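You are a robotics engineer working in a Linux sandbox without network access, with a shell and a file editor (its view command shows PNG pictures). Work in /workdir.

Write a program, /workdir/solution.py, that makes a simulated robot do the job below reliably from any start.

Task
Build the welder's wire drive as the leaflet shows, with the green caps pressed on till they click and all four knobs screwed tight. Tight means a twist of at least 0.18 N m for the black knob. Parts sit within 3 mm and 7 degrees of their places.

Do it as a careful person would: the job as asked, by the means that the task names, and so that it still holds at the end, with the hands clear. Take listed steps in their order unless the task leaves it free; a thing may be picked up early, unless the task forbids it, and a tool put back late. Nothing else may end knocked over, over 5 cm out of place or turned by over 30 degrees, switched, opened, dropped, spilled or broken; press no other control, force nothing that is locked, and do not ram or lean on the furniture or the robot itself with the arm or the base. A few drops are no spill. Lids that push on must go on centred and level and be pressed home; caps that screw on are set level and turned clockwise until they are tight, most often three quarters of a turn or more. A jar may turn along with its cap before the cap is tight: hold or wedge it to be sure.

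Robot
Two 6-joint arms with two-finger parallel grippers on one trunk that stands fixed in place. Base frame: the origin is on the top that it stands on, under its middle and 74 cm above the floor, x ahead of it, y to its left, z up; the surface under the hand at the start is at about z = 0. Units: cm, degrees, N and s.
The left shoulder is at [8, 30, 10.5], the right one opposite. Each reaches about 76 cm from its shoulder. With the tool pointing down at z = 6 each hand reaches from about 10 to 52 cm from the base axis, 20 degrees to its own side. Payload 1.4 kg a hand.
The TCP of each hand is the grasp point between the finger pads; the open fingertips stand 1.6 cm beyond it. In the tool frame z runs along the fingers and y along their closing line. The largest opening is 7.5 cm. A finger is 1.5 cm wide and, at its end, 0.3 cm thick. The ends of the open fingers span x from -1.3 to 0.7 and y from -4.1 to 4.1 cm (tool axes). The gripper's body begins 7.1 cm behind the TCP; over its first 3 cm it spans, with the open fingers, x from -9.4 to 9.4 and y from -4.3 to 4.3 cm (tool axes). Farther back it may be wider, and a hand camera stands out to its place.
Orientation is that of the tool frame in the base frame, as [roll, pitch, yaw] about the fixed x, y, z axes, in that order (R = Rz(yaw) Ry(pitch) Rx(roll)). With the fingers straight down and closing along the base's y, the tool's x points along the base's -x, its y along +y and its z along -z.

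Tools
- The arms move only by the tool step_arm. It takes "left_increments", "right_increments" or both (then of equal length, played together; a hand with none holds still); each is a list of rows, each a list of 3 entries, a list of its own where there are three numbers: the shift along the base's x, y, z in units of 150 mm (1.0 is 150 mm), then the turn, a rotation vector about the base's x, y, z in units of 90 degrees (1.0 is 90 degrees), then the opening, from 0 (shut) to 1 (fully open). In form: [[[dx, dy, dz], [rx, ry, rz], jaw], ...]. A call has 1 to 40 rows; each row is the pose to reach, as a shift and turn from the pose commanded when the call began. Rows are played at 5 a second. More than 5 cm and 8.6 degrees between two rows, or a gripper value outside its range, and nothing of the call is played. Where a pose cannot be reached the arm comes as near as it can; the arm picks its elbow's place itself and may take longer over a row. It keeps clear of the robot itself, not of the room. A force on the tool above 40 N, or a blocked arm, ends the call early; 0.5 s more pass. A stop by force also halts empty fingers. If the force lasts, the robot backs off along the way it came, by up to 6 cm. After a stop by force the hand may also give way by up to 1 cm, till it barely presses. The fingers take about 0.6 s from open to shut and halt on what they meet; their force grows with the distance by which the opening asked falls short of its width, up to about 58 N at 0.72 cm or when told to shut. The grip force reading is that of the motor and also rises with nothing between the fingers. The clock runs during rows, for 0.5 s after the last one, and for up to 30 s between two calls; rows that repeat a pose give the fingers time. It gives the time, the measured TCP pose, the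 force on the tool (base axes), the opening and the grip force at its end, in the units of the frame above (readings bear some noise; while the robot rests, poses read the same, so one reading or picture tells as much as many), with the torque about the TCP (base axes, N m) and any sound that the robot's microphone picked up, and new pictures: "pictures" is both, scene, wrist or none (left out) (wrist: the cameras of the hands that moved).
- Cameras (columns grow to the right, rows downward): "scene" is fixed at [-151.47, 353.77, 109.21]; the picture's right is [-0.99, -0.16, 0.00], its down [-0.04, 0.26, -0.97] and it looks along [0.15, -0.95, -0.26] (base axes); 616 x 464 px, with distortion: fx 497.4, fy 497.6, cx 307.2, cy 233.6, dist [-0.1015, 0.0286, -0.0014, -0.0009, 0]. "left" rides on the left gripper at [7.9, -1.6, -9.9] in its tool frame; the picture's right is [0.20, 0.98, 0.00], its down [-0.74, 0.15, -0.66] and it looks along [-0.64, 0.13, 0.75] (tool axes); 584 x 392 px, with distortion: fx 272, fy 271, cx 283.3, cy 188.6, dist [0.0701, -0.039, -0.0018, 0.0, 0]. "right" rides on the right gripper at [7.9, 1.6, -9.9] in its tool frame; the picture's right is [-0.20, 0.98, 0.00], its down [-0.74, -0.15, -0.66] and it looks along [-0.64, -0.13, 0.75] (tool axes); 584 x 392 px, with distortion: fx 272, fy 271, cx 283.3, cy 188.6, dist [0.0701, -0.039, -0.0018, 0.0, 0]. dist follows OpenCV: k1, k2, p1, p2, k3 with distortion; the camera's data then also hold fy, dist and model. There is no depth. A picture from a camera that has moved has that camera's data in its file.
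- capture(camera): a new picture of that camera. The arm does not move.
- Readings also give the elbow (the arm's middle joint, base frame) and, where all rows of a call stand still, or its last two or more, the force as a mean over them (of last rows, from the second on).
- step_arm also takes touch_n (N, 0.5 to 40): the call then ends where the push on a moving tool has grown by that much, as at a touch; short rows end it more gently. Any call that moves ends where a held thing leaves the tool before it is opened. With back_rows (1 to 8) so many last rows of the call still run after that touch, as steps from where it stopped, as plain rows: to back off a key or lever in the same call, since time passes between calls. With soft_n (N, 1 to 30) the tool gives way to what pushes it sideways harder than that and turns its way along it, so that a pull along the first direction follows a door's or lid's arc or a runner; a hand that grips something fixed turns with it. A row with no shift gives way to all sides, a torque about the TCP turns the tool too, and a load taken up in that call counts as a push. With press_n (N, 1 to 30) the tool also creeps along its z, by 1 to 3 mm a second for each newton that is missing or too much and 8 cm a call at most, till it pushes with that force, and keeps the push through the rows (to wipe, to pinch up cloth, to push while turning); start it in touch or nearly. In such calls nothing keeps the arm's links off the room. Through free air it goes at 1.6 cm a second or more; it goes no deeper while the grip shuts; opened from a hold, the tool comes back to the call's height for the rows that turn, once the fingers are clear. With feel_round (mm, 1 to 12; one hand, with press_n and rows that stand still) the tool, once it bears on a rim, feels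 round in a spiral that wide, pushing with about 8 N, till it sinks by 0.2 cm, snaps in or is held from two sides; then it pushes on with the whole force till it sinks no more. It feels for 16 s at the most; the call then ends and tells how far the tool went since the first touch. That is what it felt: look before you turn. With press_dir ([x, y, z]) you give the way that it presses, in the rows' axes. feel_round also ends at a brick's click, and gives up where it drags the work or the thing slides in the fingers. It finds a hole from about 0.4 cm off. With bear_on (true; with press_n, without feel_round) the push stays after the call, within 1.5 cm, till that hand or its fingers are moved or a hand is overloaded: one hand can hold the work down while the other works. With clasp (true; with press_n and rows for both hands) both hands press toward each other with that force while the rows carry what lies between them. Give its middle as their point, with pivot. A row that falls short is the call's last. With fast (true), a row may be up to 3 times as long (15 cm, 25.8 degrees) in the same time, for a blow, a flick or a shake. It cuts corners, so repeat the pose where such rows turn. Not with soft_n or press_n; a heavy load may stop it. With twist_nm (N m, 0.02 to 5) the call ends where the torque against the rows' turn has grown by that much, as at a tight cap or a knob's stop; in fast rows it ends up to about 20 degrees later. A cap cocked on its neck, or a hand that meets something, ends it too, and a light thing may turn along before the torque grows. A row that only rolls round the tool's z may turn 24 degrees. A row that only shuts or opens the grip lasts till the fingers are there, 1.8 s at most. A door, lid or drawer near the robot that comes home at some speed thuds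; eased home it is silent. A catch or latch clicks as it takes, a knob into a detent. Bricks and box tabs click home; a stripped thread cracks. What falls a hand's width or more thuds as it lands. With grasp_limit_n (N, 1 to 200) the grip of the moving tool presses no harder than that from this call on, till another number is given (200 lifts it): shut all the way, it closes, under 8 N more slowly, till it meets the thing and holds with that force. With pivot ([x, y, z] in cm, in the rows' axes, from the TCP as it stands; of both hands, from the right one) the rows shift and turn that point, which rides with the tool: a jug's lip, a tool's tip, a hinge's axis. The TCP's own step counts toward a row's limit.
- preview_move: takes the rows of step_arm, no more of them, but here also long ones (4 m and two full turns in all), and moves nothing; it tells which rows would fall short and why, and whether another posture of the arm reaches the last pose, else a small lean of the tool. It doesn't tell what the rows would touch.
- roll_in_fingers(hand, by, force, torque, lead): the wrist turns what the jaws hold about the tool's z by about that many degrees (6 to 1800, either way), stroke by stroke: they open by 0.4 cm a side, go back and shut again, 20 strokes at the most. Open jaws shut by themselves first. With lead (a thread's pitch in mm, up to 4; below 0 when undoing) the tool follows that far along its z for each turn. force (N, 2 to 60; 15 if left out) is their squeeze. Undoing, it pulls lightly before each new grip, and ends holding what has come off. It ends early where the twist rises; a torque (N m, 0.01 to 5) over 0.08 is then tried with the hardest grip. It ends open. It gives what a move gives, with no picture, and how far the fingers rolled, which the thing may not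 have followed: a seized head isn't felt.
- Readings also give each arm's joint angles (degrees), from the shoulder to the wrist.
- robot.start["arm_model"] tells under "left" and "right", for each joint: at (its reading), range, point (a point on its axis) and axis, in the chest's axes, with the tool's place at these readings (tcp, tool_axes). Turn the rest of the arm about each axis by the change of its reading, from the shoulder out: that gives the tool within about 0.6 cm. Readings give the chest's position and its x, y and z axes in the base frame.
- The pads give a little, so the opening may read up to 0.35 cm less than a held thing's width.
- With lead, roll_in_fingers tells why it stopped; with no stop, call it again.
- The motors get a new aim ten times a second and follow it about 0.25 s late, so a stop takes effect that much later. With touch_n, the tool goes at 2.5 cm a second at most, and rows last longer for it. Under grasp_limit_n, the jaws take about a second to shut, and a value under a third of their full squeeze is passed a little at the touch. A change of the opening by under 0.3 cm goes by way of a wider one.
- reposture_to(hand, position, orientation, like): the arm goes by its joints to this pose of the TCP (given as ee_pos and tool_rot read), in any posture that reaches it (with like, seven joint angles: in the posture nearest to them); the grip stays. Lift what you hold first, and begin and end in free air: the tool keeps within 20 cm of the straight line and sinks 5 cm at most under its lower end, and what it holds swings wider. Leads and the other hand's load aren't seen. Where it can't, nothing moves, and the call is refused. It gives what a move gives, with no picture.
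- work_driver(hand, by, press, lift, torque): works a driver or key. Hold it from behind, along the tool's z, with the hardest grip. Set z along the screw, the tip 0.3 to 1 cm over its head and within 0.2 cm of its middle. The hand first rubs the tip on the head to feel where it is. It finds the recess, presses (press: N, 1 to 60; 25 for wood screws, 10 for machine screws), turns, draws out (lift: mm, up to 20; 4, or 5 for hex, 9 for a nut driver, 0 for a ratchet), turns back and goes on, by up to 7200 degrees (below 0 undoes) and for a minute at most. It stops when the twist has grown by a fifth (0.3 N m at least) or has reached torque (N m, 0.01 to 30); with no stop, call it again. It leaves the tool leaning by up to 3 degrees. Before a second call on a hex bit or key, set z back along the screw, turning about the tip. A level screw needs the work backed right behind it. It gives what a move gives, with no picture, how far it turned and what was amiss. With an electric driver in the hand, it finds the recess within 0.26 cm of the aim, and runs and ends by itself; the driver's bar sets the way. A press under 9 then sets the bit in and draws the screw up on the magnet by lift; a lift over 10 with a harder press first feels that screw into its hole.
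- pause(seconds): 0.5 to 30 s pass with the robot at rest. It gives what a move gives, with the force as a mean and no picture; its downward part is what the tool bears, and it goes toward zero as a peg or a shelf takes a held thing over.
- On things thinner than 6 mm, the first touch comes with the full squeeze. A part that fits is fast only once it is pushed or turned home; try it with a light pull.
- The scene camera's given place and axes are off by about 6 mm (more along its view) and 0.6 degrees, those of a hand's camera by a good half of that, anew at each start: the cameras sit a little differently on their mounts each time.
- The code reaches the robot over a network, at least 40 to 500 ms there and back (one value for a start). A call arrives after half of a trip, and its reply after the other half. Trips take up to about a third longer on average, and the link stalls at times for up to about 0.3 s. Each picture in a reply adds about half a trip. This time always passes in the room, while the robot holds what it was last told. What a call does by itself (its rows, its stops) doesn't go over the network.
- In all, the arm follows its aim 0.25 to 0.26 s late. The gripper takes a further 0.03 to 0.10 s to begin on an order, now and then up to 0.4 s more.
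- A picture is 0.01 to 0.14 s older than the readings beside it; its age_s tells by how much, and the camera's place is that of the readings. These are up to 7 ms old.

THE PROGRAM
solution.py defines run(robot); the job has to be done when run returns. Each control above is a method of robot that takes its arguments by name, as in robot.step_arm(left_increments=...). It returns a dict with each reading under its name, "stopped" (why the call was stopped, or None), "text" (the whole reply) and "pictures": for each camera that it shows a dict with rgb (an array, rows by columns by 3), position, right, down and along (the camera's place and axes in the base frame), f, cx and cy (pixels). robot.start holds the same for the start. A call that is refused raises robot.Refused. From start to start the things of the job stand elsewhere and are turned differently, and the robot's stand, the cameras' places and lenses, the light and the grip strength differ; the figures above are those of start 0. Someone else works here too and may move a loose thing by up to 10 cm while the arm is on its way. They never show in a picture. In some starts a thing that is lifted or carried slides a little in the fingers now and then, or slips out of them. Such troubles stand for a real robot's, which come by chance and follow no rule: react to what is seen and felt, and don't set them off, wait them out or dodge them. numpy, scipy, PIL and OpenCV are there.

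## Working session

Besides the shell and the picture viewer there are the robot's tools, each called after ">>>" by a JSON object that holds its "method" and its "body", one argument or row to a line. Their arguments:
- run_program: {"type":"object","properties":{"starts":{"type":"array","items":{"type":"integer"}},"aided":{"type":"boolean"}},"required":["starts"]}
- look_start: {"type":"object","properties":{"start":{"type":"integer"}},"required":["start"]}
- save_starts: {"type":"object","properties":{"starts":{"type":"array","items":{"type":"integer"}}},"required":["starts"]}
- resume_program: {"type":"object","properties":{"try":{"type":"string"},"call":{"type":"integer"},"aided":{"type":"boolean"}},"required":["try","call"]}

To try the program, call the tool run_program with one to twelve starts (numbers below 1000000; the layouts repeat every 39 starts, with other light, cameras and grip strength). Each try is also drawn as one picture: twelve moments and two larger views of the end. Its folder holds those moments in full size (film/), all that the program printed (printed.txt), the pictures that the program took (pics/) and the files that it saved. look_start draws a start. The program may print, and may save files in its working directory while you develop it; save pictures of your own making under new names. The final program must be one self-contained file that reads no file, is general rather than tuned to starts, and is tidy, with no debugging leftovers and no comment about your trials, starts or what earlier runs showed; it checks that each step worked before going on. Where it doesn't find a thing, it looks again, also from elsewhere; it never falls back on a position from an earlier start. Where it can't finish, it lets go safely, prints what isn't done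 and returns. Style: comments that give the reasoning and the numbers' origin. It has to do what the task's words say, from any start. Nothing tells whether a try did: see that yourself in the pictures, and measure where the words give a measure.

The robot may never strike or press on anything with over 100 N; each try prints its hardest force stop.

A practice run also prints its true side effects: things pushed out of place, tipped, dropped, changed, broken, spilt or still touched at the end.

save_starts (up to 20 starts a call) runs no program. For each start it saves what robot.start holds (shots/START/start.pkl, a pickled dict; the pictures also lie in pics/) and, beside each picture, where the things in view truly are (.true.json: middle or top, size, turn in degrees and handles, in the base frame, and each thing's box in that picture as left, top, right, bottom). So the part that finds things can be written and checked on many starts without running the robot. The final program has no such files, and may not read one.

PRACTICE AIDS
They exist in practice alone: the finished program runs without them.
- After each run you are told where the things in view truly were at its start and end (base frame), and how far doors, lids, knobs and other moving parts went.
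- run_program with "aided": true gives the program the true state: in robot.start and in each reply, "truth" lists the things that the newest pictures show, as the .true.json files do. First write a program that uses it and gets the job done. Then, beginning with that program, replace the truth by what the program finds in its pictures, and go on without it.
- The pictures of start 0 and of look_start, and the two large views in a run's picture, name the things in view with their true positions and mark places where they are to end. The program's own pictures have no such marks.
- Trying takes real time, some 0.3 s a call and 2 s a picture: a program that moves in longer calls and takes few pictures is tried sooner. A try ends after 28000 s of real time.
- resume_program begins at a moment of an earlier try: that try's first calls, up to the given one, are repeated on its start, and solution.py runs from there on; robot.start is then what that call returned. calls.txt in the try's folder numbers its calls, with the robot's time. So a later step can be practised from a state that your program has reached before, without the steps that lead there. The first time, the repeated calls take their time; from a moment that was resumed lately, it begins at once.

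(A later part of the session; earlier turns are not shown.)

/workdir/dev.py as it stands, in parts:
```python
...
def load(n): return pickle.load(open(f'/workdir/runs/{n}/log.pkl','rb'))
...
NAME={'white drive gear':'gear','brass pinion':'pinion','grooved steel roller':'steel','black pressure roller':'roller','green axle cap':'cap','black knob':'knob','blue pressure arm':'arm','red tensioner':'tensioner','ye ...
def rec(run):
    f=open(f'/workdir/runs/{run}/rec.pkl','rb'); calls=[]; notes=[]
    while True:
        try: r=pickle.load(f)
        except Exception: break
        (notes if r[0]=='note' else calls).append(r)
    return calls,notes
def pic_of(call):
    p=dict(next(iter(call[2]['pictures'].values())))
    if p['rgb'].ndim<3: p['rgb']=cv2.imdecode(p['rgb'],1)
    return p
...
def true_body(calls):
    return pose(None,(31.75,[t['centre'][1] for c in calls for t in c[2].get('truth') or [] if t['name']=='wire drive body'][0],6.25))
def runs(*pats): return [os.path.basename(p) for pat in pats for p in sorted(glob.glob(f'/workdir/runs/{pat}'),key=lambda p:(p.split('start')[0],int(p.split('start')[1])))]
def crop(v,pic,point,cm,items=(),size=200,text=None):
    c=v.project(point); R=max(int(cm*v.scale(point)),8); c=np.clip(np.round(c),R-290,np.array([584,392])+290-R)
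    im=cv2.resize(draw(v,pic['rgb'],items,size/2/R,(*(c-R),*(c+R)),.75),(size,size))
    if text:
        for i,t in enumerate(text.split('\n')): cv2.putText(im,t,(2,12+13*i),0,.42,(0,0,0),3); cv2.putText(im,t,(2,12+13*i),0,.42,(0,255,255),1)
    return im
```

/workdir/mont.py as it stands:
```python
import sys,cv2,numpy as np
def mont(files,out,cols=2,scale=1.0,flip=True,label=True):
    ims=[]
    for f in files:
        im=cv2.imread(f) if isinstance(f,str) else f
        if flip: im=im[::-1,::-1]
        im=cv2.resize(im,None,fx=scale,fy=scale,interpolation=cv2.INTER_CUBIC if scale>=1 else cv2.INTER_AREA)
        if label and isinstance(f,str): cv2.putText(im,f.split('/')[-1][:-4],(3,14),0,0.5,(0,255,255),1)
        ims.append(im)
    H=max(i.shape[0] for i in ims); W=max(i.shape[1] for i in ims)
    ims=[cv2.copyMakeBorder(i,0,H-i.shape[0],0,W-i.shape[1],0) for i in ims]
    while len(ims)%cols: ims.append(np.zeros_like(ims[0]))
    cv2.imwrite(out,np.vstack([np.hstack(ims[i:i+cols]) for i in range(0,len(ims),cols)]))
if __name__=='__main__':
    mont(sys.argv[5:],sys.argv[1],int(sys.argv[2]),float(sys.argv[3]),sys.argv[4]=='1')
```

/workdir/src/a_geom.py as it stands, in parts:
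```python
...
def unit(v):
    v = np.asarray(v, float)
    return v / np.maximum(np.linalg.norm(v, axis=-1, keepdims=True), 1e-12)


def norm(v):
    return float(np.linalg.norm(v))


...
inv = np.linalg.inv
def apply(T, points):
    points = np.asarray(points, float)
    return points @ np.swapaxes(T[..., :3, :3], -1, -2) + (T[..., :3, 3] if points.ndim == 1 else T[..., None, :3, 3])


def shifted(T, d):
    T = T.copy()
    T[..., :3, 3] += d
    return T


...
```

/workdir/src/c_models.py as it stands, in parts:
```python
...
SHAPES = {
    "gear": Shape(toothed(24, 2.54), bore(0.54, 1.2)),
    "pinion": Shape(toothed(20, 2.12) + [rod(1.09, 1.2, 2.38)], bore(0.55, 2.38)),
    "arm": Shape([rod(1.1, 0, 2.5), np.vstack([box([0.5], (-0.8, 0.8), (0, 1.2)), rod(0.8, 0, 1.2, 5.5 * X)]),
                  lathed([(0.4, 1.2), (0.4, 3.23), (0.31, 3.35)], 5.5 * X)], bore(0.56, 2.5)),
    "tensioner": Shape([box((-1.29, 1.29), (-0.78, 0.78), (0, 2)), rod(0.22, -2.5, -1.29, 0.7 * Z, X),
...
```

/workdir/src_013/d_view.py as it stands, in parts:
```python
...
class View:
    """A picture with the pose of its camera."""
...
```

```bash
cd /workdir/runs; for s in 0 3 19 4; do echo "== $s"; grep -E "TROUBLE|LOST|SURVEY|END|RESULT|search" 016_start$s/log.txt | cut -c1-170 | awk '!/search/ || c++<3'; done
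```

```text
== 0
78 196s c22 SURVEY ['left', 'right'] ['roller'] 19 35
104 232s c24   RESULT pinion sup 0.53 off 0.06 turn 0.4 TRUE [ 0.01 -0.   -0.04] tilt 0 yaw -126.0
131 264s c26   RESULT gear sup 0.58 off 0.05 turn 0.5 TRUE [-0.01 -0.1  -0.05] tilt 0 yaw 60.0
157 298s c28   RESULT gear sup 0.59 off 0.05 turn 0.5 TRUE [-0.01  0.1  -0.05] tilt 0 yaw 60.0
202 364s c32   RESULT arm sup 0.59 off 0.03 turn 1.0 TRUE [ 0.07  0.09 -0.02] tilt 0 yaw -121.0
204 369s c33 TROUBLE the arm is not where it was
206 372s c34 TROUBLE the arm is not where it was
208 374s c34 TROUBLE the arm is not where it was
208 374s c35 search arm
237 421s c37   RESULT arm sup 0.57 off 0.09 turn 1.2 TRUE [-0.03  0.01 -0.02] tilt 0 yaw 122.0
239 426s c39 TROUBLE the tensioner is not where it was
261 449s c41   RESULT tensioner sup 0.63 off 0.05 turn 1.4 TRUE [ 0.04  0.   -0.07] tilt 0 yaw -90.0
300 501s c44   RESULT tensioner sup 0.60 off 0.04 turn 2.0 TRUE [ 0.04  0.   -0.07] tilt 0 yaw -90.0
323 531s c46   RESULT yellow sup 0.51 off 0.08 turn 1.0 TRUE [-0.01  0.07  0.02] tilt 0 yaw -90.0
329 545s c47 TROUBLE the fingers missed the yellow
330 551s c48 TROUBLE the right arm was stopped on its way: stopped in row 28 (right hand): the arm was blocked (forearm on something outside); the commanded pose is now t
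336 565s c50 TROUBLE the fingers missed the yellow
336 565s c50 search yellow
340 584s c51 TROUBLE the right arm was stopped on its way: stopped in row 29 (right hand): the arm was blocked (forearm on something outside); the commanded pose is now t
396 669s c54   RESULT yellow sup 0.51 off 0.06 turn 2.4 TRUE [-0.01 -0.08  0.02] tilt 0 yaw 92.0
420 694s c56   RESULT orange sup 0.51 off 0.06 turn 3.4 TRUE [-0.01 -0.    0.02] tilt 0 yaw -90.0
426 704s c58 TROUBLE the fingers missed the steel
448 732s c61   RESULT steel sup 0.53 off 0.00 turn 1.2 TRUE [-0.01  0.   -0.05] tilt 0 yaw -171.0
498 832s c63 TROUBLE the steel does not go in
536 888s c64   RESULT steel sup 0.53 off 0.08 turn 0.6 TRUE [-0.11 -0.   -0.05] tilt 0 yaw 52.0
563 919s c66   RESULT roller sup 0.56 off 0.07 turn 2.3 TRUE [ 0.05  0.07 -0.06] tilt 0 yaw 159.0
587 946s c68   RESULT roller sup 0.48 off 0.11 turn 1.0 TRUE [ 0.05 -0.05 -0.04] tilt 0 yaw 160.0
637 1029s c71   RESULT cap sup 0.78 off 0.07 turn 2.7 TRUE [-0.05  0.03  0.11] tilt 0 yaw -169.0
664 1064s c73   RESULT cap sup 0.66 off 0.07 turn 1.9 TRUE [-0.05  0.02  0.18] tilt 0 yaw 173.0
706 1156s c75 TROUBLE the knob does not go in
735 1192s c77   RESULT knob sup 0.53 off 0.05 turn 4.4 TRUE [-0.01 -0.07 -0.03] tilt 0 yaw 98.0
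801 1366s c78   RESULT knob sup 0.52 off 0.04 turn 3.7 TRUE [-0.01 -0.07 -0.01] tilt 0 yaw 75.0
846 1461s c80 TROUBLE the knob does not go in
894 1563s c83 TROUBLE the knob does not go in
    if s.last['time']-s.r.start['time']>LIMIT or open('log.txt').read().count('TROUBLE')>TROUBLES: raise RuntimeError('dev limit')
904 1582s c83 END 17
== 3
75 195s c21 SURVEY ['right', 'left'] ['knob'] 18 32
102 230s c24   RESULT pinion sup 0.45 off 0.02 turn 0.7 TRUE [ 0.01  0.   -0.04] tilt 0 yaw 10.0
124 258s c26   RESULT gear sup 0.59 off 0.04 turn 0.6 TRUE [-0.01  0.1  -0.05] tilt 0 yaw -60.0
131 273s c27 TROUBLE the fingers missed the gear
158 308s c29   RESULT gear sup 0.56 off 0.02 turn 0.5 TRUE [-0.01  0.   -0.05] tilt 0 yaw 45.0
184 353s c31   RESULT arm sup 0.59 off 0.05 turn 1.6 TRUE [-0.03  0.11 -0.02] tilt 0 yaw 122.0
207 379s c32   RESULT arm sup 0.60 off 0.08 turn 1.0 TRUE [-0.03 -0.11 -0.02] tilt 0 yaw -121.0
232 410s c34   RESULT tensioner sup 0.60 off 0.05 turn 1.8 TRUE [ 0.05 -0.   -0.07] tilt 0 yaw -90.0
277 473s c37   RESULT tensioner sup 0.60 off 0.05 turn 1.5 TRUE [ 0.15  0.   -0.07] tilt 0 yaw -90.0
300 504s c39   RESULT yellow sup 0.52 off 0.04 turn 3.2 TRUE [-0.01 -0.08  0.02] tilt 0 yaw 89.0
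303 512s c40 TROUBLE the yellow is not where it was
303 512s c40 search yellow
307 525s c42 TROUBLE the yellow is not where it was
356 597s c46   RESULT yellow sup 0.53 off 0.05 turn 4.2 TRUE [-0.01  0.08  0.02] tilt 0 yaw -89.0
356 597s c46 search orange
358 600s c47 search orange
383 636s c49   RESULT orange sup 0.57 off 0.09 turn 2.8 TRUE [-0.01  0.    0.02] tilt 0 yaw 90.0
411 677s c53   RESULT steel sup 0.49 off 0.02 turn 2.0 TRUE [-0.01 -0.   -0.05] tilt 0 yaw 155.0
462 769s c56   RESULT steel sup 0.55 off 0.10 turn 1.6 TRUE [-0.01  0.   -0.05] tilt 0 yaw 62.0
489 799s c57   RESULT roller sup 0.55 off 0.06 turn 2.6 TRUE [-0.02  0.02 -0.03] tilt 0 yaw -124.0
500 814s c59 TROUBLE the fingers missed the roller
555 906s c61   RESULT roller sup 0.59 off 0.07 turn 2.1 TRUE [-0.03  0.02 -0.  ] tilt 0 yaw 15.0
610 970s c63 TROUBLE the cap does not go in
643 1012s c65   RESULT cap sup 0.66 off 0.05 turn 2.7 
670 1059s c66   RESULT cap sup 0.63 off 0.03 turn 2.6 TRUE [0.04 0.03 0.1 ] tilt 0 yaw -24.0
715 1139s c69   RESULT knob sup 0.52 off 0.09 turn 4.7 TRUE [ 0.01 -0.06  0.07] tilt 0 yaw -175.0
771 1302s c70   RESULT knob sup 0.59 off 0.10 turn 4.3 TRUE [ 0.01 -0.06  0.09] tilt 0 yaw -178.0
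794 1335s c72   RESULT knob sup 0.46 off 0.12 turn 4.3 
877 1537s c73   RESULT knob sup 0.53 off 0.09 turn 4.7 
901 1568s c75   RESULT knob sup 0.47 off 0.05 turn 2.4 
975 1766s c76   RESULT knob sup 0.58 off 0.03 turn 3.5 
1081 2089s c99 END 19
== 19
78 229s c22 SURVEY ['right', 'left'] ['knob'] 18 33
124 301s c26   RESULT pinion sup 0.53 off 0.02 turn 0.6 TRUE [ 0.01  0.   -0.04] tilt 0 yaw 24.0
150 338s c27   RESULT gear sup 0.57 off 0.06 turn 0.5 TRUE [-0.01 -0.   -0.05] tilt 0 yaw -15.0
176 382s c30   RESULT gear sup 0.58 off 0.02 turn 0.5 TRUE [-0.01  0.   -0.05] tilt 0 yaw 60.0
203 425s c33   RESULT arm sup 0.56 off 0.06 turn 1.5 TRUE [-0.03 -0.09 -0.02] tilt 0 yaw 122.0
210 441s c34 TROUBLE the fingers missed the arm
255 513s c37   RESULT arm sup 0.60 off 0.05 turn 0.4 TRUE [ 0.07 -0.01 -0.02] tilt 0 yaw -122.0
279 548s c39   RESULT tensioner sup 0.58 off 0.11 turn 8.3 TRUE [-0.16  0.    0.13] tilt 11 yaw -91.0
279 548s c39 TROUBLE the tensioner does not sit right
316 601s c42   RESULT tensioner sup 0.59 off 0.04 turn 1.8 TRUE [ 0.04 -0.   -0.07] tilt 0 yaw -91.0
371 701s c45   RESULT tensioner sup 0.59 off 0.07 turn 1.7 TRUE [ 0.04  0.   -0.07] tilt 0 yaw -91.0
399 758s c50 TROUBLE the fingers missed the yellow
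439 825s c55   RESULT yellow sup 0.47 off 0.06 turn 3.4 TRUE [-0.01 -0.07  0.02] tilt 0 yaw 89.0
441 834s c55 TROUBLE the yellow is not where it was
466 880s c57 TROUBLE the fingers missed the yellow
493 926s c60 TROUBLE the fingers missed the yellow
521 964s c62 TROUBLE the fingers missed the yellow
521 964s c62 search yellow
565 1033s c65   RESULT yellow sup 0.54 off 0.05 turn 2.3 TRUE [-0.01  0.07  0.02] tilt 0 yaw -90.0
600 1090s c67   RESULT orange sup 0.58 off 0.09 turn 2.7 TRUE [0.09 0.   0.02] tilt 0 yaw -90.0
639 1166s c70   RESULT steel sup 0.52 off 0.08 turn 2.2 TRUE [-0.01 -0.   -0.05] tilt 0 yaw -78.0
668 1223s c72   RESULT steel sup 0.48 off 0.07 turn 2.3 TRUE [-0.01  0.   -0.05] tilt 0 yaw 60.0
697 1264s c74   RESULT roller sup 0.60 off 0.09 turn 2.2 TRUE [ 0.11  0.06 -0.07] tilt 0 yaw -122.0
726 1310s c76   RESULT roller sup 0.55 off 0.07 turn 1.9 TRUE [ 0.06 -0.04 -0.05] tilt 0 yaw -142.0
748 1343s c77   RESULT cap sup 0.76 off 0.06 turn 2.7 TRUE [-0.07 -0.02  0.06] tilt 0 yaw -125.0
773 1380s c79   RESULT cap sup 0.53 off 0.05 turn 2.9 
820 1484s c81 TROUBLE the knob does not go in
854 1527s c84   RESULT knob sup 0.54 off 0.10 turn 4.8 
923 1721s c85   RESULT knob sup 0.50 off 0.06 turn 2.7 
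964 1821s c87 TROUBLE the knob does not go in
1007 1891s c89   RESULT knob sup 0.46 off 0.04 turn 1.7 
1065 2068s c90   RESULT knob sup 0.54 off 0.11 turn 4.4 
1112 2178s c92 TROUBLE the knob does not go in
1159 2257s c94   RESULT knob sup 0.43 off 0.12 turn 3.0 TRUE [ 0.04  0.03 -0.03] tilt 0 yaw 41.0
1221 2441s c96   RESULT knob sup 0.51 off 0.04 turn 4.4 TRUE [ 0.04  0.03 -0.01] tilt 0 yaw 19.0
    if s.last['time']-s.r.start['time']>LIMIT or open('log.txt').read().count('TROUBLE')>TROUBLES: raise RuntimeError('dev limit')
1221 2441s c96 END 19
== 4
35 93s c10 SURVEY ['right'] [] 20 17
37 100s c11 TROUBLE the pinion is not where it was
79 163s c15   RESULT pinion sup 0.48 off 0.01 turn 1.1 TRUE [-0.09  0.   -0.04] tilt 0 yaw -111.0
107 204s c17   RESULT gear sup 0.64 off 0.04 turn 0.3 TRUE [-0.01  0.   -0.05] tilt 0 yaw 16.0
134 240s c19   RESULT gear sup 0.63 off 0.07 turn 0.2 TRUE [ 0.09  0.   -0.05] tilt 0 yaw 0.0
161 273s c22   RESULT arm sup 0.60 off 0.07 turn 0.6 TRUE [-0.03  0.09 -0.02] tilt 0 yaw -122.0
207 360s c24   RESULT arm sup 0.66 off 0.03 turn 1.1 TRUE [ 0.07  0.01 -0.02] tilt 0 yaw 122.0
229 390s c26   RESULT tensioner sup 0.62 off 0.07 turn 4.0 TRUE [ 0.04  0.   -0.07] tilt 0 yaw -90.0
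271 451s c29   RESULT tensioner sup 0.60 off 0.02 turn 2.7 TRUE [ 0.04  0.   -0.07] tilt 0 yaw -90.0
291 475s c30   RESULT yellow sup 0.60 off 0.10 turn 1.5 TRUE [-0.01  0.08  0.02] tilt 0 yaw -90.0
333 529s c32   RESULT yellow sup 0.59 off 0.02 turn 1.4 TRUE [-0.01 -0.07  0.02] tilt 0 yaw 90.0
344 544s c33 TROUBLE the orange cannot be put in as it is held
374 586s c35   RESULT orange sup 0.59 off 0.04 turn 2.0 TRUE [-0.01  0.    0.02] tilt 0 yaw 90.0
398 617s c37   RESULT steel sup 0.57 off 0.04 turn 1.9 TRUE [-0.01  0.   -0.05] tilt 0 yaw -173.0
426 664s c38   RESULT steel sup 0.55 off 0.05 turn 1.3 TRUE [-0.01 -0.1  -0.05] tilt 0 yaw 12.0
450 694s c40   RESULT roller sup 0.58 off 0.07 turn 2.1 TRUE [ 0.08 -0.07 -0.06] tilt 0 yaw -138.0
496 752s c43   RESULT roller sup 0.65 off 0.14 turn 1.8 TRUE [ 0.02  0.06 -0.05] tilt 0 yaw -121.0
518 783s c45   RESULT cap sup 0.75 off 0.08 turn 2.7 TRUE [0.02 0.03 0.06] tilt 0 yaw -21.0
544 817s c46   RESULT cap sup 0.79 off 0.08 turn 1.3 TRUE [ 0.01 -0.04  0.05] tilt 0 yaw -35.0
565 846s c49   RESULT knob sup 0.52 off 0.07 turn 4.2 TRUE [-0.03 -0.07 -0.03] tilt 0 yaw -105.0
628 1021s c50   RESULT knob sup 0.54 off 0.04 turn 3.5 TRUE [-0.03 -0.07 -0.01] tilt 0 yaw -128.0
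650 1046s c51   RESULT knob sup 0.51 off 0.13 turn 3.9 TRUE [-0.06  0.03  0.07] tilt 0 yaw 145.0
708 1217s c52   RESULT knob sup 0.44 off 0.06 turn 3.1 TRUE [-0.06  0.03  0.09] tilt 0 yaw 145.0
758 1304s c55 TROUBLE the knob does not go in
781 1344s c57 TROUBLE the body does not show as it should
802 1379s c58 TROUBLE the body does not show as it should
823 1408s c60 TROUBLE the body does not show as it should
843 1436s c61 TROUBLE the body does not show as it should
863 1467s c62 TROUBLE the body does not show as it should
884 1497s c64 TROUBLE the body does not show as it should
905 1524s c65 TROUBLE the body does not show as it should
925 1554s c67 TROUBLE the body does not show as it should
945 1583s c69 TROUBLE the body does not show as it should
965 1612s c72 TROUBLE the body does not show as it should
    if s.last['time']-s.r.start['time']>LIMIT or open('log.txt').read().count('TROUBLE')>TROUBLES: raise RuntimeError('dev limit')
975 1626s c72 END 18
```

View /workdir/runs/016_start3/film.png

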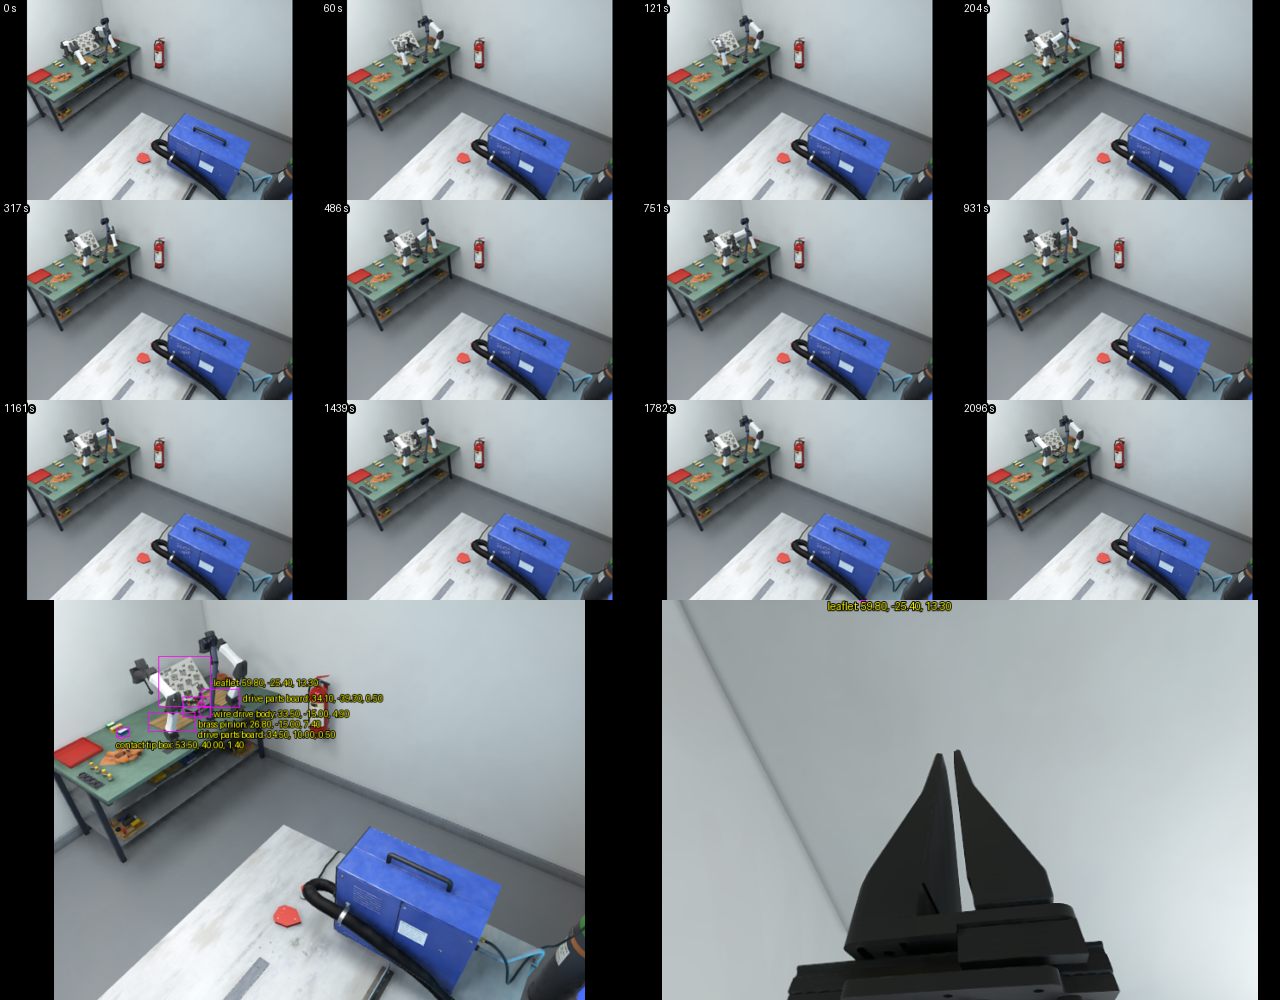

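```bash
cd /workdir/runs && awk '$1>=665 && $1<=745' 016_start0/log.txt | cut -c1-260
```

```text
666 1068s c74 approach knob [23.68 42.88  2.  ] 0 left cost 2.5 lean 5 score 11.8 [0.21 5.24] False TRUE [-0.12 -0.09 -0.2 ] tilt 0 yaw -9.0
670 1073s c74   at grasp [-0.03 -0.07  0.04]
673 1076s c74   hold w 2.56 sup 0.53 0.54 [-0.11  0.01 -0.09] [0.48 1.37 2.81]
673 1076s c74 fit_in cost 0.3 lean 1 [ 19.   7.  99.  73.  85. -84.]
675 1080s c74   hold w 2.56 sup 0.52 0.52 [-0.  0.  0.] [-0.01 -0.22 -0.63]
675 1080s c74   body sup 0.60 [ 0.02  0.05 -0.  ] [-0.09  0.24  0.05]
675 1080s c74   part [-0.09  0.08  1.69] tilt 0.1 TRUE [ 0.11  0.16 -0.02] tilt 3 yaw -123.0
677 1082s c74   above [-0.04  0.03  1.  ]
678 1084s c74   down -0.20 [-0.03 -0.05  0.55] [-2.0, 0.8, 4.5]
679 1100s c74    >> None | the left tool went since the first touch: [-0.02, 0.02, 0.0]
684 1104s c74   hold w 2.56 sup 0.52 0.52 [ 0.03 -0.   -0.04] [-0.14  0.08 -0.95]
684 1104s c74   body sup 0.59 [ 0.03 -0.1   0.02] [-0.02  0.   -0.21]
684 1104s c75   part [0.14 0.03 1.73] tilt 0.2 TRUE [ 0.07  0.11 -0.06] tilt 3 yaw -123.0
688 1108s c75   above [ 0.04 -0.05  0.96]
689 1110s c75   down -0.40 [ 0.13 -0.1   0.56] [0.7, -0.9, 5.4]
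690 1126s c75    >> None | the left tool went since the first touch: [0.0, 0.03, 0.03]
695 1130s c75   hold w 2.56 sup 0.51 0.50 [-0.03  0.01  0.03] [-0.21 -0.73  1.19]
695 1130s c75   body sup 0.58 [ 0.05 -0.08 -0.  ] [ 0.02  0.17 -0.08]
695 1130s c75   part [-0.08 -0.03  1.49] tilt 1.1 TRUE [ 0.09  0.16 -0.02] tilt 3 yaw -123.0
700 1135s c75   above [ 0.06 -0.07  0.95]
701 1136s c75   down -0.40 [ 0.17 -0.09  0.54] [2.9, -2.2, 8.3]
702 1153s c75    >> None | the left tool went since the first touch: [-0.04, 0.01, 0.03]
706 1156s c75 TROUBLE the knob does not go in
709 1162s c75   hold w 2.56 sup 0.55 0.55 [ 0.05 -0.01 -0.07] [0.58 0.43 0.57]
711 1164s c75   set down [ 7.81 54.14  0.23] [-0.09  0.17  0.22] [0.0, 0.6, 5.2]
715 1169s c75 STATE 1169.3
717 1172s c76 approach knob [ 7.74 53.99  1.37] 0 left cost 2.5 lean 2 score 9.7 [0.32 2.46] False TRUE [-0.07  0.03 -0.47] tilt 0 yaw -2.0
721 1176s c76   at grasp [0.03 0.04 0.07]
724 1180s c77   hold w 2.57 sup 0.54 0.54 [-0.07  0.   -0.  ] [ 0.26 -1.53 -1.22]
724 1180s c77 fit_in cost 0.3 lean 2 [  3.   3. 104.  73.  85. 106.]
726 1184s c77   hold w 2.57 sup 0.52 0.52 [ 0.03 -0.01 -0.04] [0.46 0.37 0.96]
726 1184s c77   body sup 0.55 [-0.02 -0.04  0.01] [-0.45 -0.17  0.07]
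726 1184s c77   part [-0.11  0.15  1.83] tilt 0.5 TRUE [-0.1  -0.01 -0.16] tilt 3 yaw 99.0
728 1186s c77   above [-0.05  0.02  0.93]
729 1187s c77   down -0.40 [0.09 0.03 0.15] [1.1, -0.2, 5.5]
730 1187s c77   hold w 2.57 sup 0.55 0.55 [ 0.03 -0.01 -0.05] [ 0.85 -3.36 -2.52]
730 1187s c77   body sup 0.51 [0.06 0.02 0.01] [-0.15 -0.24  0.05]
730 1187s c77   part [ 0.04 -0.01  0.19] tilt 2.9 TRUE [-0.05 -0.02 -0.22] tilt 0 yaw 98.0
735 1192s c77   body sup 0.50 [ 0.02  0.08 -0.02] [-0.46 -0.03  0.14]
735 1192s c77   RESULT knob sup 0.53 off 0.05 turn 4.4 TRUE [-0.01 -0.07 -0.03] tilt 0 yaw 98.0
735 1192s c77 STATE 1192.2
735 1192s c77 tighten left 240 lean 0
737 1194s c77   body sup 0.53 [ 0.01 -0.03  0.04] [-0.32 -0.14  0.1 ]
742 1206s c78    stroke 0.64 lag 0.1 [-0.01 -0.07 -0.1 ] [3.8, -1.8, 3.9] 0.08
```

```bash
cd /workdir/runs && awk '$1>=700 && $1<=782' 016_start4/log.txt | cut -c1-240
```

```text
702 1212s c52     twist 2.0 0.35 39.4
703 1212s c52     twist 2.8 0.51 40.2
704 1213s c52     twist 3.6 0.56 40.1
704 1213s c52    stroke 6.04 lag 3.6 [-0.09 -0.07 -0.08] [1.4, -2.0, 2.4] 0.56
708 1217s c52   body sup 0.55 [ 0.01  0.11 -0.1 ] [0.09 0.03 0.17]
708 1217s c52   RESULT knob sup 0.44 off 0.06 turn 3.1 TRUE [-0.06  0.03  0.09] tilt 0 yaw 145.0
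708 1217s c52 STATE 1216.8
710 1222s c53 approach knob [ 25.26 -77.04   1.32] 0 right cost 3.3 lean 7 score 8.8 [0.44 6.45] False TRUE [ 0.33  0.11 -0.42] tilt 0 yaw -17.0
715 1228s c53   at grasp [ 0.04 -0.09  0.03]
718 1231s c54   hold w 2.55 sup 0.55 0.55 [-0.17  0.    0.22] [-1.2  -3.67  5.69]
718 1231s c54 fit_in cost 0.7 lean 11 [-10.   8. 101.  69. 102. -93.]
720 1235s c54   hold w 2.55 sup 0.53 0.52 [ 0.05  0.02 -0.05] [-0.01  0.17 -2.12]
720 1235s c54   body sup 0.52 [ 0.02 -0.02 -0.1 ] [0.25 0.23 0.22]
720 1235s c54   part [-0.17  0.02  2.05] tilt 0.2 TRUE [ 0.1  -0.04 -0.48] tilt 4 yaw 12.0
722 1237s c54   above [-0.05 -0.02  0.97]
723 1239s c54   down -0.40 [-0.1  -0.08  0.39] [2.4, 1.3, 7.2]
724 1256s c54    >> None | the right tool went since the first touch: [-0.03, -0.02, -0.25]
731 1262s c54   hold w 2.53 sup 0.53 0.52 [-0.02 -0.01 -0.13] [ 0.49  3.65 -2.78]
731 1262s c54   body sup 0.35 [0.04 0.53 0.12] [2.18 0.44 0.44]
731 1262s c54   part [-0.09  0.26  1.52] tilt 4.2 TRUE [ 0.12  0.05 -0.45] tilt 4 yaw 9.0
736 1266s c54   above [-0.06 -0.04  0.98]
737 1268s c54   down -0.40 [ 0.02 -0.39  0.39] [4.1, -3.4, -6.6]
738 1286s c54    >> None | the right tool went since the first touch: [-0.02, 0.0, -0.27]
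745 1292s c54   hold w 2.53 sup 0.53 0.52 [ 0.02 -0.   -0.06] [ 1.22  4.25 -3.17]
745 1292s c54   body sup 0.31 [-0.03  0.6   0.62] [-1.19  0.81 -0.35]
745 1292s c54   part [0.17 0.31 1.11] tilt 0.5 TRUE [0.08 0.16 0.06] tilt 4 yaw 9.0
750 1296s c55   above [0.1  0.21 0.92]
751 1298s c55   down -0.40 [ 0.14 -0.21  0.23] [2.2, -4.8, -13.1]
752 1298s c55   hold w 2.53 sup 0.50 0.50 [ 0.06  0.01 -0.05] [-0.4  -1.81  1.46]
752 1298s c55   body sup 0.58 [0.2  0.43 0.44] [-1.37  0.13  1.38]
752 1298s c55   part [-0.08 -0.11  0.44] tilt 1.8 TRUE [ 0.42  0.21 -0.07] tilt 1 yaw 8.0
758 1304s c55 TROUBLE the knob does not go in
761 1313s c55   hold w 2.53 sup 0.59 0.59 [ 0.01 -0.    0.21] [ 0.56 15.77 -1.64]
763 1317s c55   set down [ 12.15 -56.1    0.45] [-0.08 -0.1   0.21] [-0.1, 0.2, 5.5]
767 1322s c55 STATE 1322.2
769 1324s c56 approach knob [ 11.99 -55.92   1.23] 0 right cost 2.6 lean 8 score 9.5 [ 0.38 17.57] False TRUE [ 0.09  0.8  -0.33] tilt 0 yaw 103.0
771 1331s c56 approach knob [ 11.92 -55.91   0.97] 0 right cost 2.5 lean 2 score 8.6 [0.29 5.14] False 
776 1337s c56   at grasp [-0.02  0.02  0.05]
779 1340s c56   hold w 2.58 sup 0.57 0.57 [ 0.04 -0.02 -0.03] [ 0.53 -1.52  2.25]
779 1340s c56 fit_in cost 0.3 lean 2 [-10.  -1. 108.  73.  89.  30.]
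781 1344s c57   hold w 2.58 sup 0.47 0.47 [ 0.07 -0.   -0.08] [0.49 0.71 0.6 ]
781 1344s c57   body sup 0.14 [ 0.04 -0.01 -0.25] [ 0.62 -0.07 -0.92]
781 1344s c57 TROUBLE the body does not show as it should
```

```bash
cd /workdir && cat > t22.py <<'E'
"""in-hand error statistics from sight notes"""
from dev import *
import collections
out=[]
for run in runs(*sys.argv[1:]):
    calls,notes=rec(run); TB=true_body(calls); S=collections.defaultdict(list)
    for _,tag,d in notes:
        if tag!='sight' or d['held'] is None: continue
        kind=d['seat'][0]; tr=calls[d['n']][2].get('truth') or []
        bd=[t for t in tr if t['name']=='wire drive body']
        if bd and (abs(bd[0]['yaw']+90)>0.5 or abs(bd[0]['centre'][1]-TB[1,3])>.05 or abs(bd[0]['centre'][0]-33.5)>.05): continue
        W=TB@inv(d['body']); m=apply(W@d['held'],SHAPES[kind].middle); c=[t for t in tr if NAME.get(t['name'])==kind and norm(t['centre']-m)<1.5]
        if not c: continue
        cam=W@d['camera']; ray=unit(m-cam[:3,3]); e=c[0]['centre']-m; side=unit(np.cross(ray,Z)); up=np.cross(side,ray)
        S[kind].append((e@ray,e@side,e@up)); out.append((run,d,c[0],W,pic_of(calls[d['n']])))
    print(run)
    for k,v in S.items(): v=np.array(v); print(f'  {k:9s} n{len(v):2d} mean',v.mean(0),'depths',v[:,0])
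pickle.dump(out,open('held.pkl','wb'))
print(out[0][2])
E
python3 t22.py '016_*'
```

```text
016_start0
  pinion    n 2 mean [ 0.05 -0.03 -0.08] depths [0.06 0.05]
  gear      n 4 mean [ 0.06 -0.02 -0.07] depths [0.08 0.09 0.02 0.05]
  arm       n 4 mean [-0.08 -0.   -0.01] depths [-0.01  0.08 -0.22 -0.18]
  tensioner n 4 mean [-0.02  0.01 -0.01] depths [-0.01 -0.07  0.11 -0.12]
  yellow    n 5 mean [0.13 0.02 0.01] depths [ 0.25  0.22  0.08  0.2  -0.08]
  orange    n 2 mean [ 0.06 -0.03 -0.09] depths [ 0.15 -0.03]
  steel     n 7 mean [-0.21 -0.04 -0.09] depths [-0.2  -0.1  -0.25 -0.3  -0.29 -0.2  -0.14]
  roller    n 4 mean [-0.18 -0.06 -0.05] depths [-0.16 -0.26 -0.13 -0.17]
  cap       n 6 mean [-0.16  0.02 -0.02] depths [-0.22 -0.17 -0.17 -0.21 -0.13 -0.07]
  knob      n 5 mean [ 0.03 -0.08 -0.12] depths [-0.09 -0.02 -0.09  0.15  0.19]
016_start3
  pinion    n 2 mean [0.03 0.02 0.  ] depths [0.01 0.05]
  gear      n 4 mean [ 0.06  0.   -0.02] depths [0.07 0.03 0.07 0.08]
  arm       n 4 mean [-0.18 -0.02 -0.06] depths [-0.32 -0.27 -0.   -0.11]
  tensioner n 4 mean [ 0.   -0.01  0.  ] depths [-0.08  0.02  0.06  0.02]
  yellow    n 4 mean [ 0.22 -0.02  0.03] depths [0.11 0.16 0.25 0.38]
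  orange    n 2 mean [ 0.24 -0.01 -0.05] depths [0.25 0.22]
  steel     n 4 mean [-0.06  0.01 -0.05] depths [-0.13 -0.01 -0.11  0.01]
  roller    n 6 mean [-0.28  0.03 -0.04] depths [-0.18 -0.2  -0.32 -0.37 -0.34 -0.27]
  cap       n 2 mean [-0.17 -0.03  0.03] depths [-0.2  -0.14]
  knob      n 4 mean [ 0.28  0.03 -0.11] depths [0.43 0.22 0.2  0.27]
016_start4
  pinion    n 1 mean [0.02 0.05 0.02] depths [0.02]
  gear      n 1 mean [ 0.07 -0.02 -0.02] depths [0.07]
  arm       n 5 mean [-0.11  0.03 -0.04] depths [-0.01 -0.07 -0.17 -0.22 -0.1 ]
  tensioner n 4 mean [-0.05 -0.03  0.05] depths [-0.11 -0.2  -0.1   0.19]
  yellow    n 4 mean [ 0.17 -0.    0.01] depths [0.19 0.18 0.15 0.15]
  orange    n 2 mean [-0.11  0.04 -0.06] depths [-0.05 -0.17]
  steel     n 4 mean [-0.21  0.03 -0.03] depths [-0.22 -0.05 -0.39 -0.2 ]
  roller    n 4 mean [-0.14  0.04 -0.06] depths [-0.04 -0.19 -0.11 -0.24]
  cap       n 4 mean [ 0.1  -0.01 -0.01] depths [ 0.07 -0.06  0.18  0.23]
  knob      n 5 mean [ 0.25  0.02 -0.12] depths [0.24 0.18 0.12 0.26 0.44]
016_start19
  pinion    n 2 mean [ 0.04 -0.02 -0.05] depths [0.06 0.02]
  gear      n 4 mean [ 0.07  0.   -0.05] depths [-0.01  0.07  0.09  0.11]
  arm       n 4 mean [-0.14 -0.   -0.01] depths [-0.26 -0.24 -0.05 -0.01]
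  tensioner n 7 mean [-0.07 -0.01  0.02] depths [-0.17 -0.18 -0.03  0.16 -0.1  -0.07 -0.13]
  yellow    n 4 mean [ 0.18  0.02 -0.06] depths [0.16 0.23 0.13 0.19]
  orange    n 3 mean [ 0.07 -0.02 -0.07] depths [-0.02  0.16  0.06]
  steel     n 5 mean [-0.07 -0.03 -0.05] depths [-0.08 -0.14  0.04 -0.09 -0.05]
  roller    n 4 mean [-0.2   0.02 -0.03] depths [-0.17 -0.18 -0.25 -0.2 ]
  cap       n 2 mean [-0.13  0.   -0.01] depths [-0.11 -0.14]
  knob      n 6 mean [ 0.38 -0.06 -0.02] depths [0.62 0.56 0.57 0.26 0.11 0.13]
{'name': 'brass pinion', 'centre': [26.3, 15.2, 10.6], 'size': [3.9, 3.9, 2.4], 'yaw': -126.0, 'tilt': 0, 'foot_top_z': [9.4, 11.9]}
```

```bash
cd /workdir && python3 see.py 016_start4 z 710 718 720 731 745 752 561 565
```

```text
(no output)
```

View /workdir/pics/m.png

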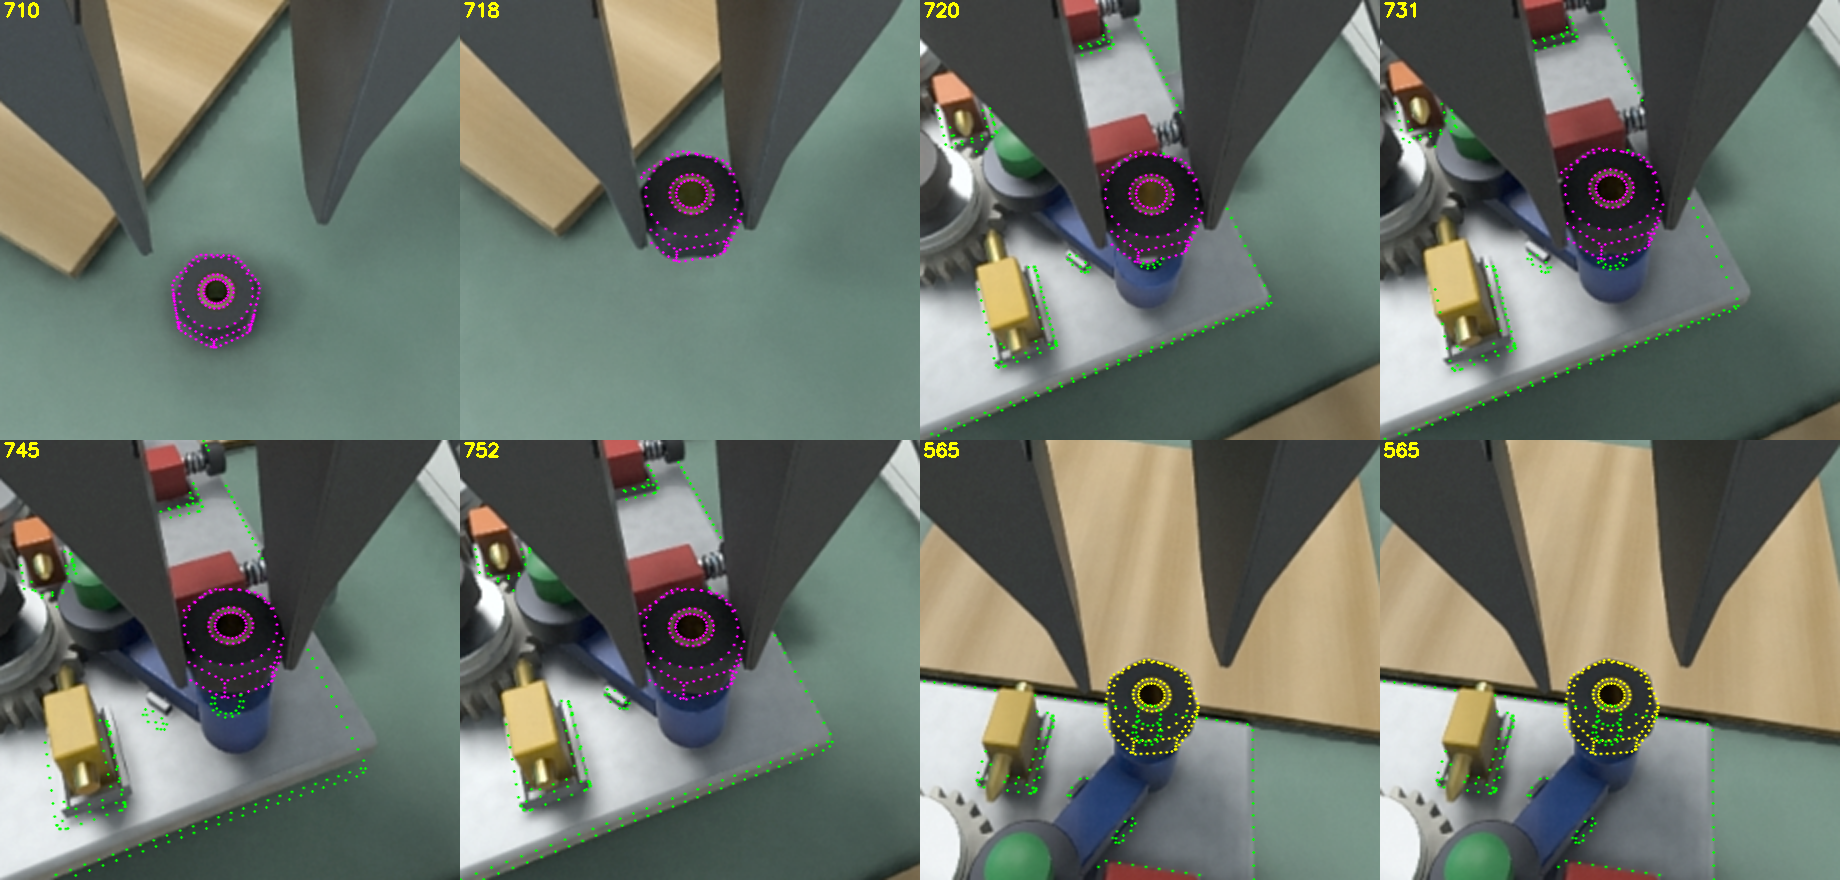

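```bash
cd /workdir && cat > t23.py <<'E'
from dev import *
H=pickle.load(open('held.pkl','rb')); ims=[]; seen=set()
for run,d,t,W,p in H:
    kind=d['seat'][0]
    if kind not in sys.argv[1:]: continue
    key=(run,kind,round(d['n']/40))
    if key in seen: continue
    seen.add(key); v=View(p,W@d['camera']); T=W@d['held']; T=shifted(T,t['centre']-apply(T,SHAPES[kind].middle))
    q=dict(p); q['rgb']=(255*(p['rgb']/255.)**0.6).astype('uint8')
    ims.append(crop(v,q,np.array(t['centre']),SHAPES[kind].radius+.4,[],300,f"{run[9:]} {d['n']} {t['size']}"))
    ims.append(crop(v,q,np.array(t['centre']),SHAPES[kind].radius+.4,[(SHAPES[kind],T,[],(255,0,255))],300))
if os.path.exists('pics/m.png'): os.remove('pics/m.png')
mont(ims[:24],'pics/m.png',6,1,False)
E
python3 t23.py knob; grep -h "approach" runs/016_*/log.txt | grep TRUE | sed -E 's/.*approach (\w+) .*TRUE \[ *([-0-9.]+) +([-0-9.]+) +([-0-9.]+) *\].*/\1 \4/' | sort | awk '{a[$1]=a[$1]" "$2} END{for(k in a) print k,a[k]}'
```

```text
orange  -0.01 -0.03 -0.04 -0.23 0.02
pinion  -0.11 -0.14 -0.2 -0.21 -0.27 -0.45 0.08
cap  -0.01 -0.03 -0.04 -0.06 -0.06 -0.11 -0.12 -0.21 0.01
yellow  -0.07 -0.08 -0.09 -0.14 -0.17 -0.19 -0.23 -0.25 -0.33 -0.37 -0.38 -0.39 -0.39 -0.43 -0.45 -0.49 -0.51 -0.52 -0.54 -0.57 0.02 0.02 0.02 0.06 0.06 0.14 0.16
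tensioner  -0. -0.01 -0.01 -0.07 -0.14 -0.17 -0.22 0.04 0.04 0.04 0.05 0.08 0.08 0.19
gear  -0.03 -0.07 -0.07 -0.07 -0.16 -0.22 -0.25 -0.29 0. 0.06
arm  -0.06 -0.07 -0.08 -0.14 0.02 0.04 0.12 0.14 0.16 0.16 0.22
steel  -0.07 0.04 0.06 0.07 0.12 0.13 0.13 0.5 0.55 0.55 0.65
roller  -0.08 0. 0.06 0.08 0.09 0.13 0.14 0.2 0.29 0.29 0.48
knob  -0.2 -0.2 -0.24 -0.25 -0.32 -0.33 -0.36 -0.39 -0.4 -0.4 -0.42 -0.42 -0.44 -0.46 -0.47 -0.48 -0.57 -0.58 -0.58 -0.61
```

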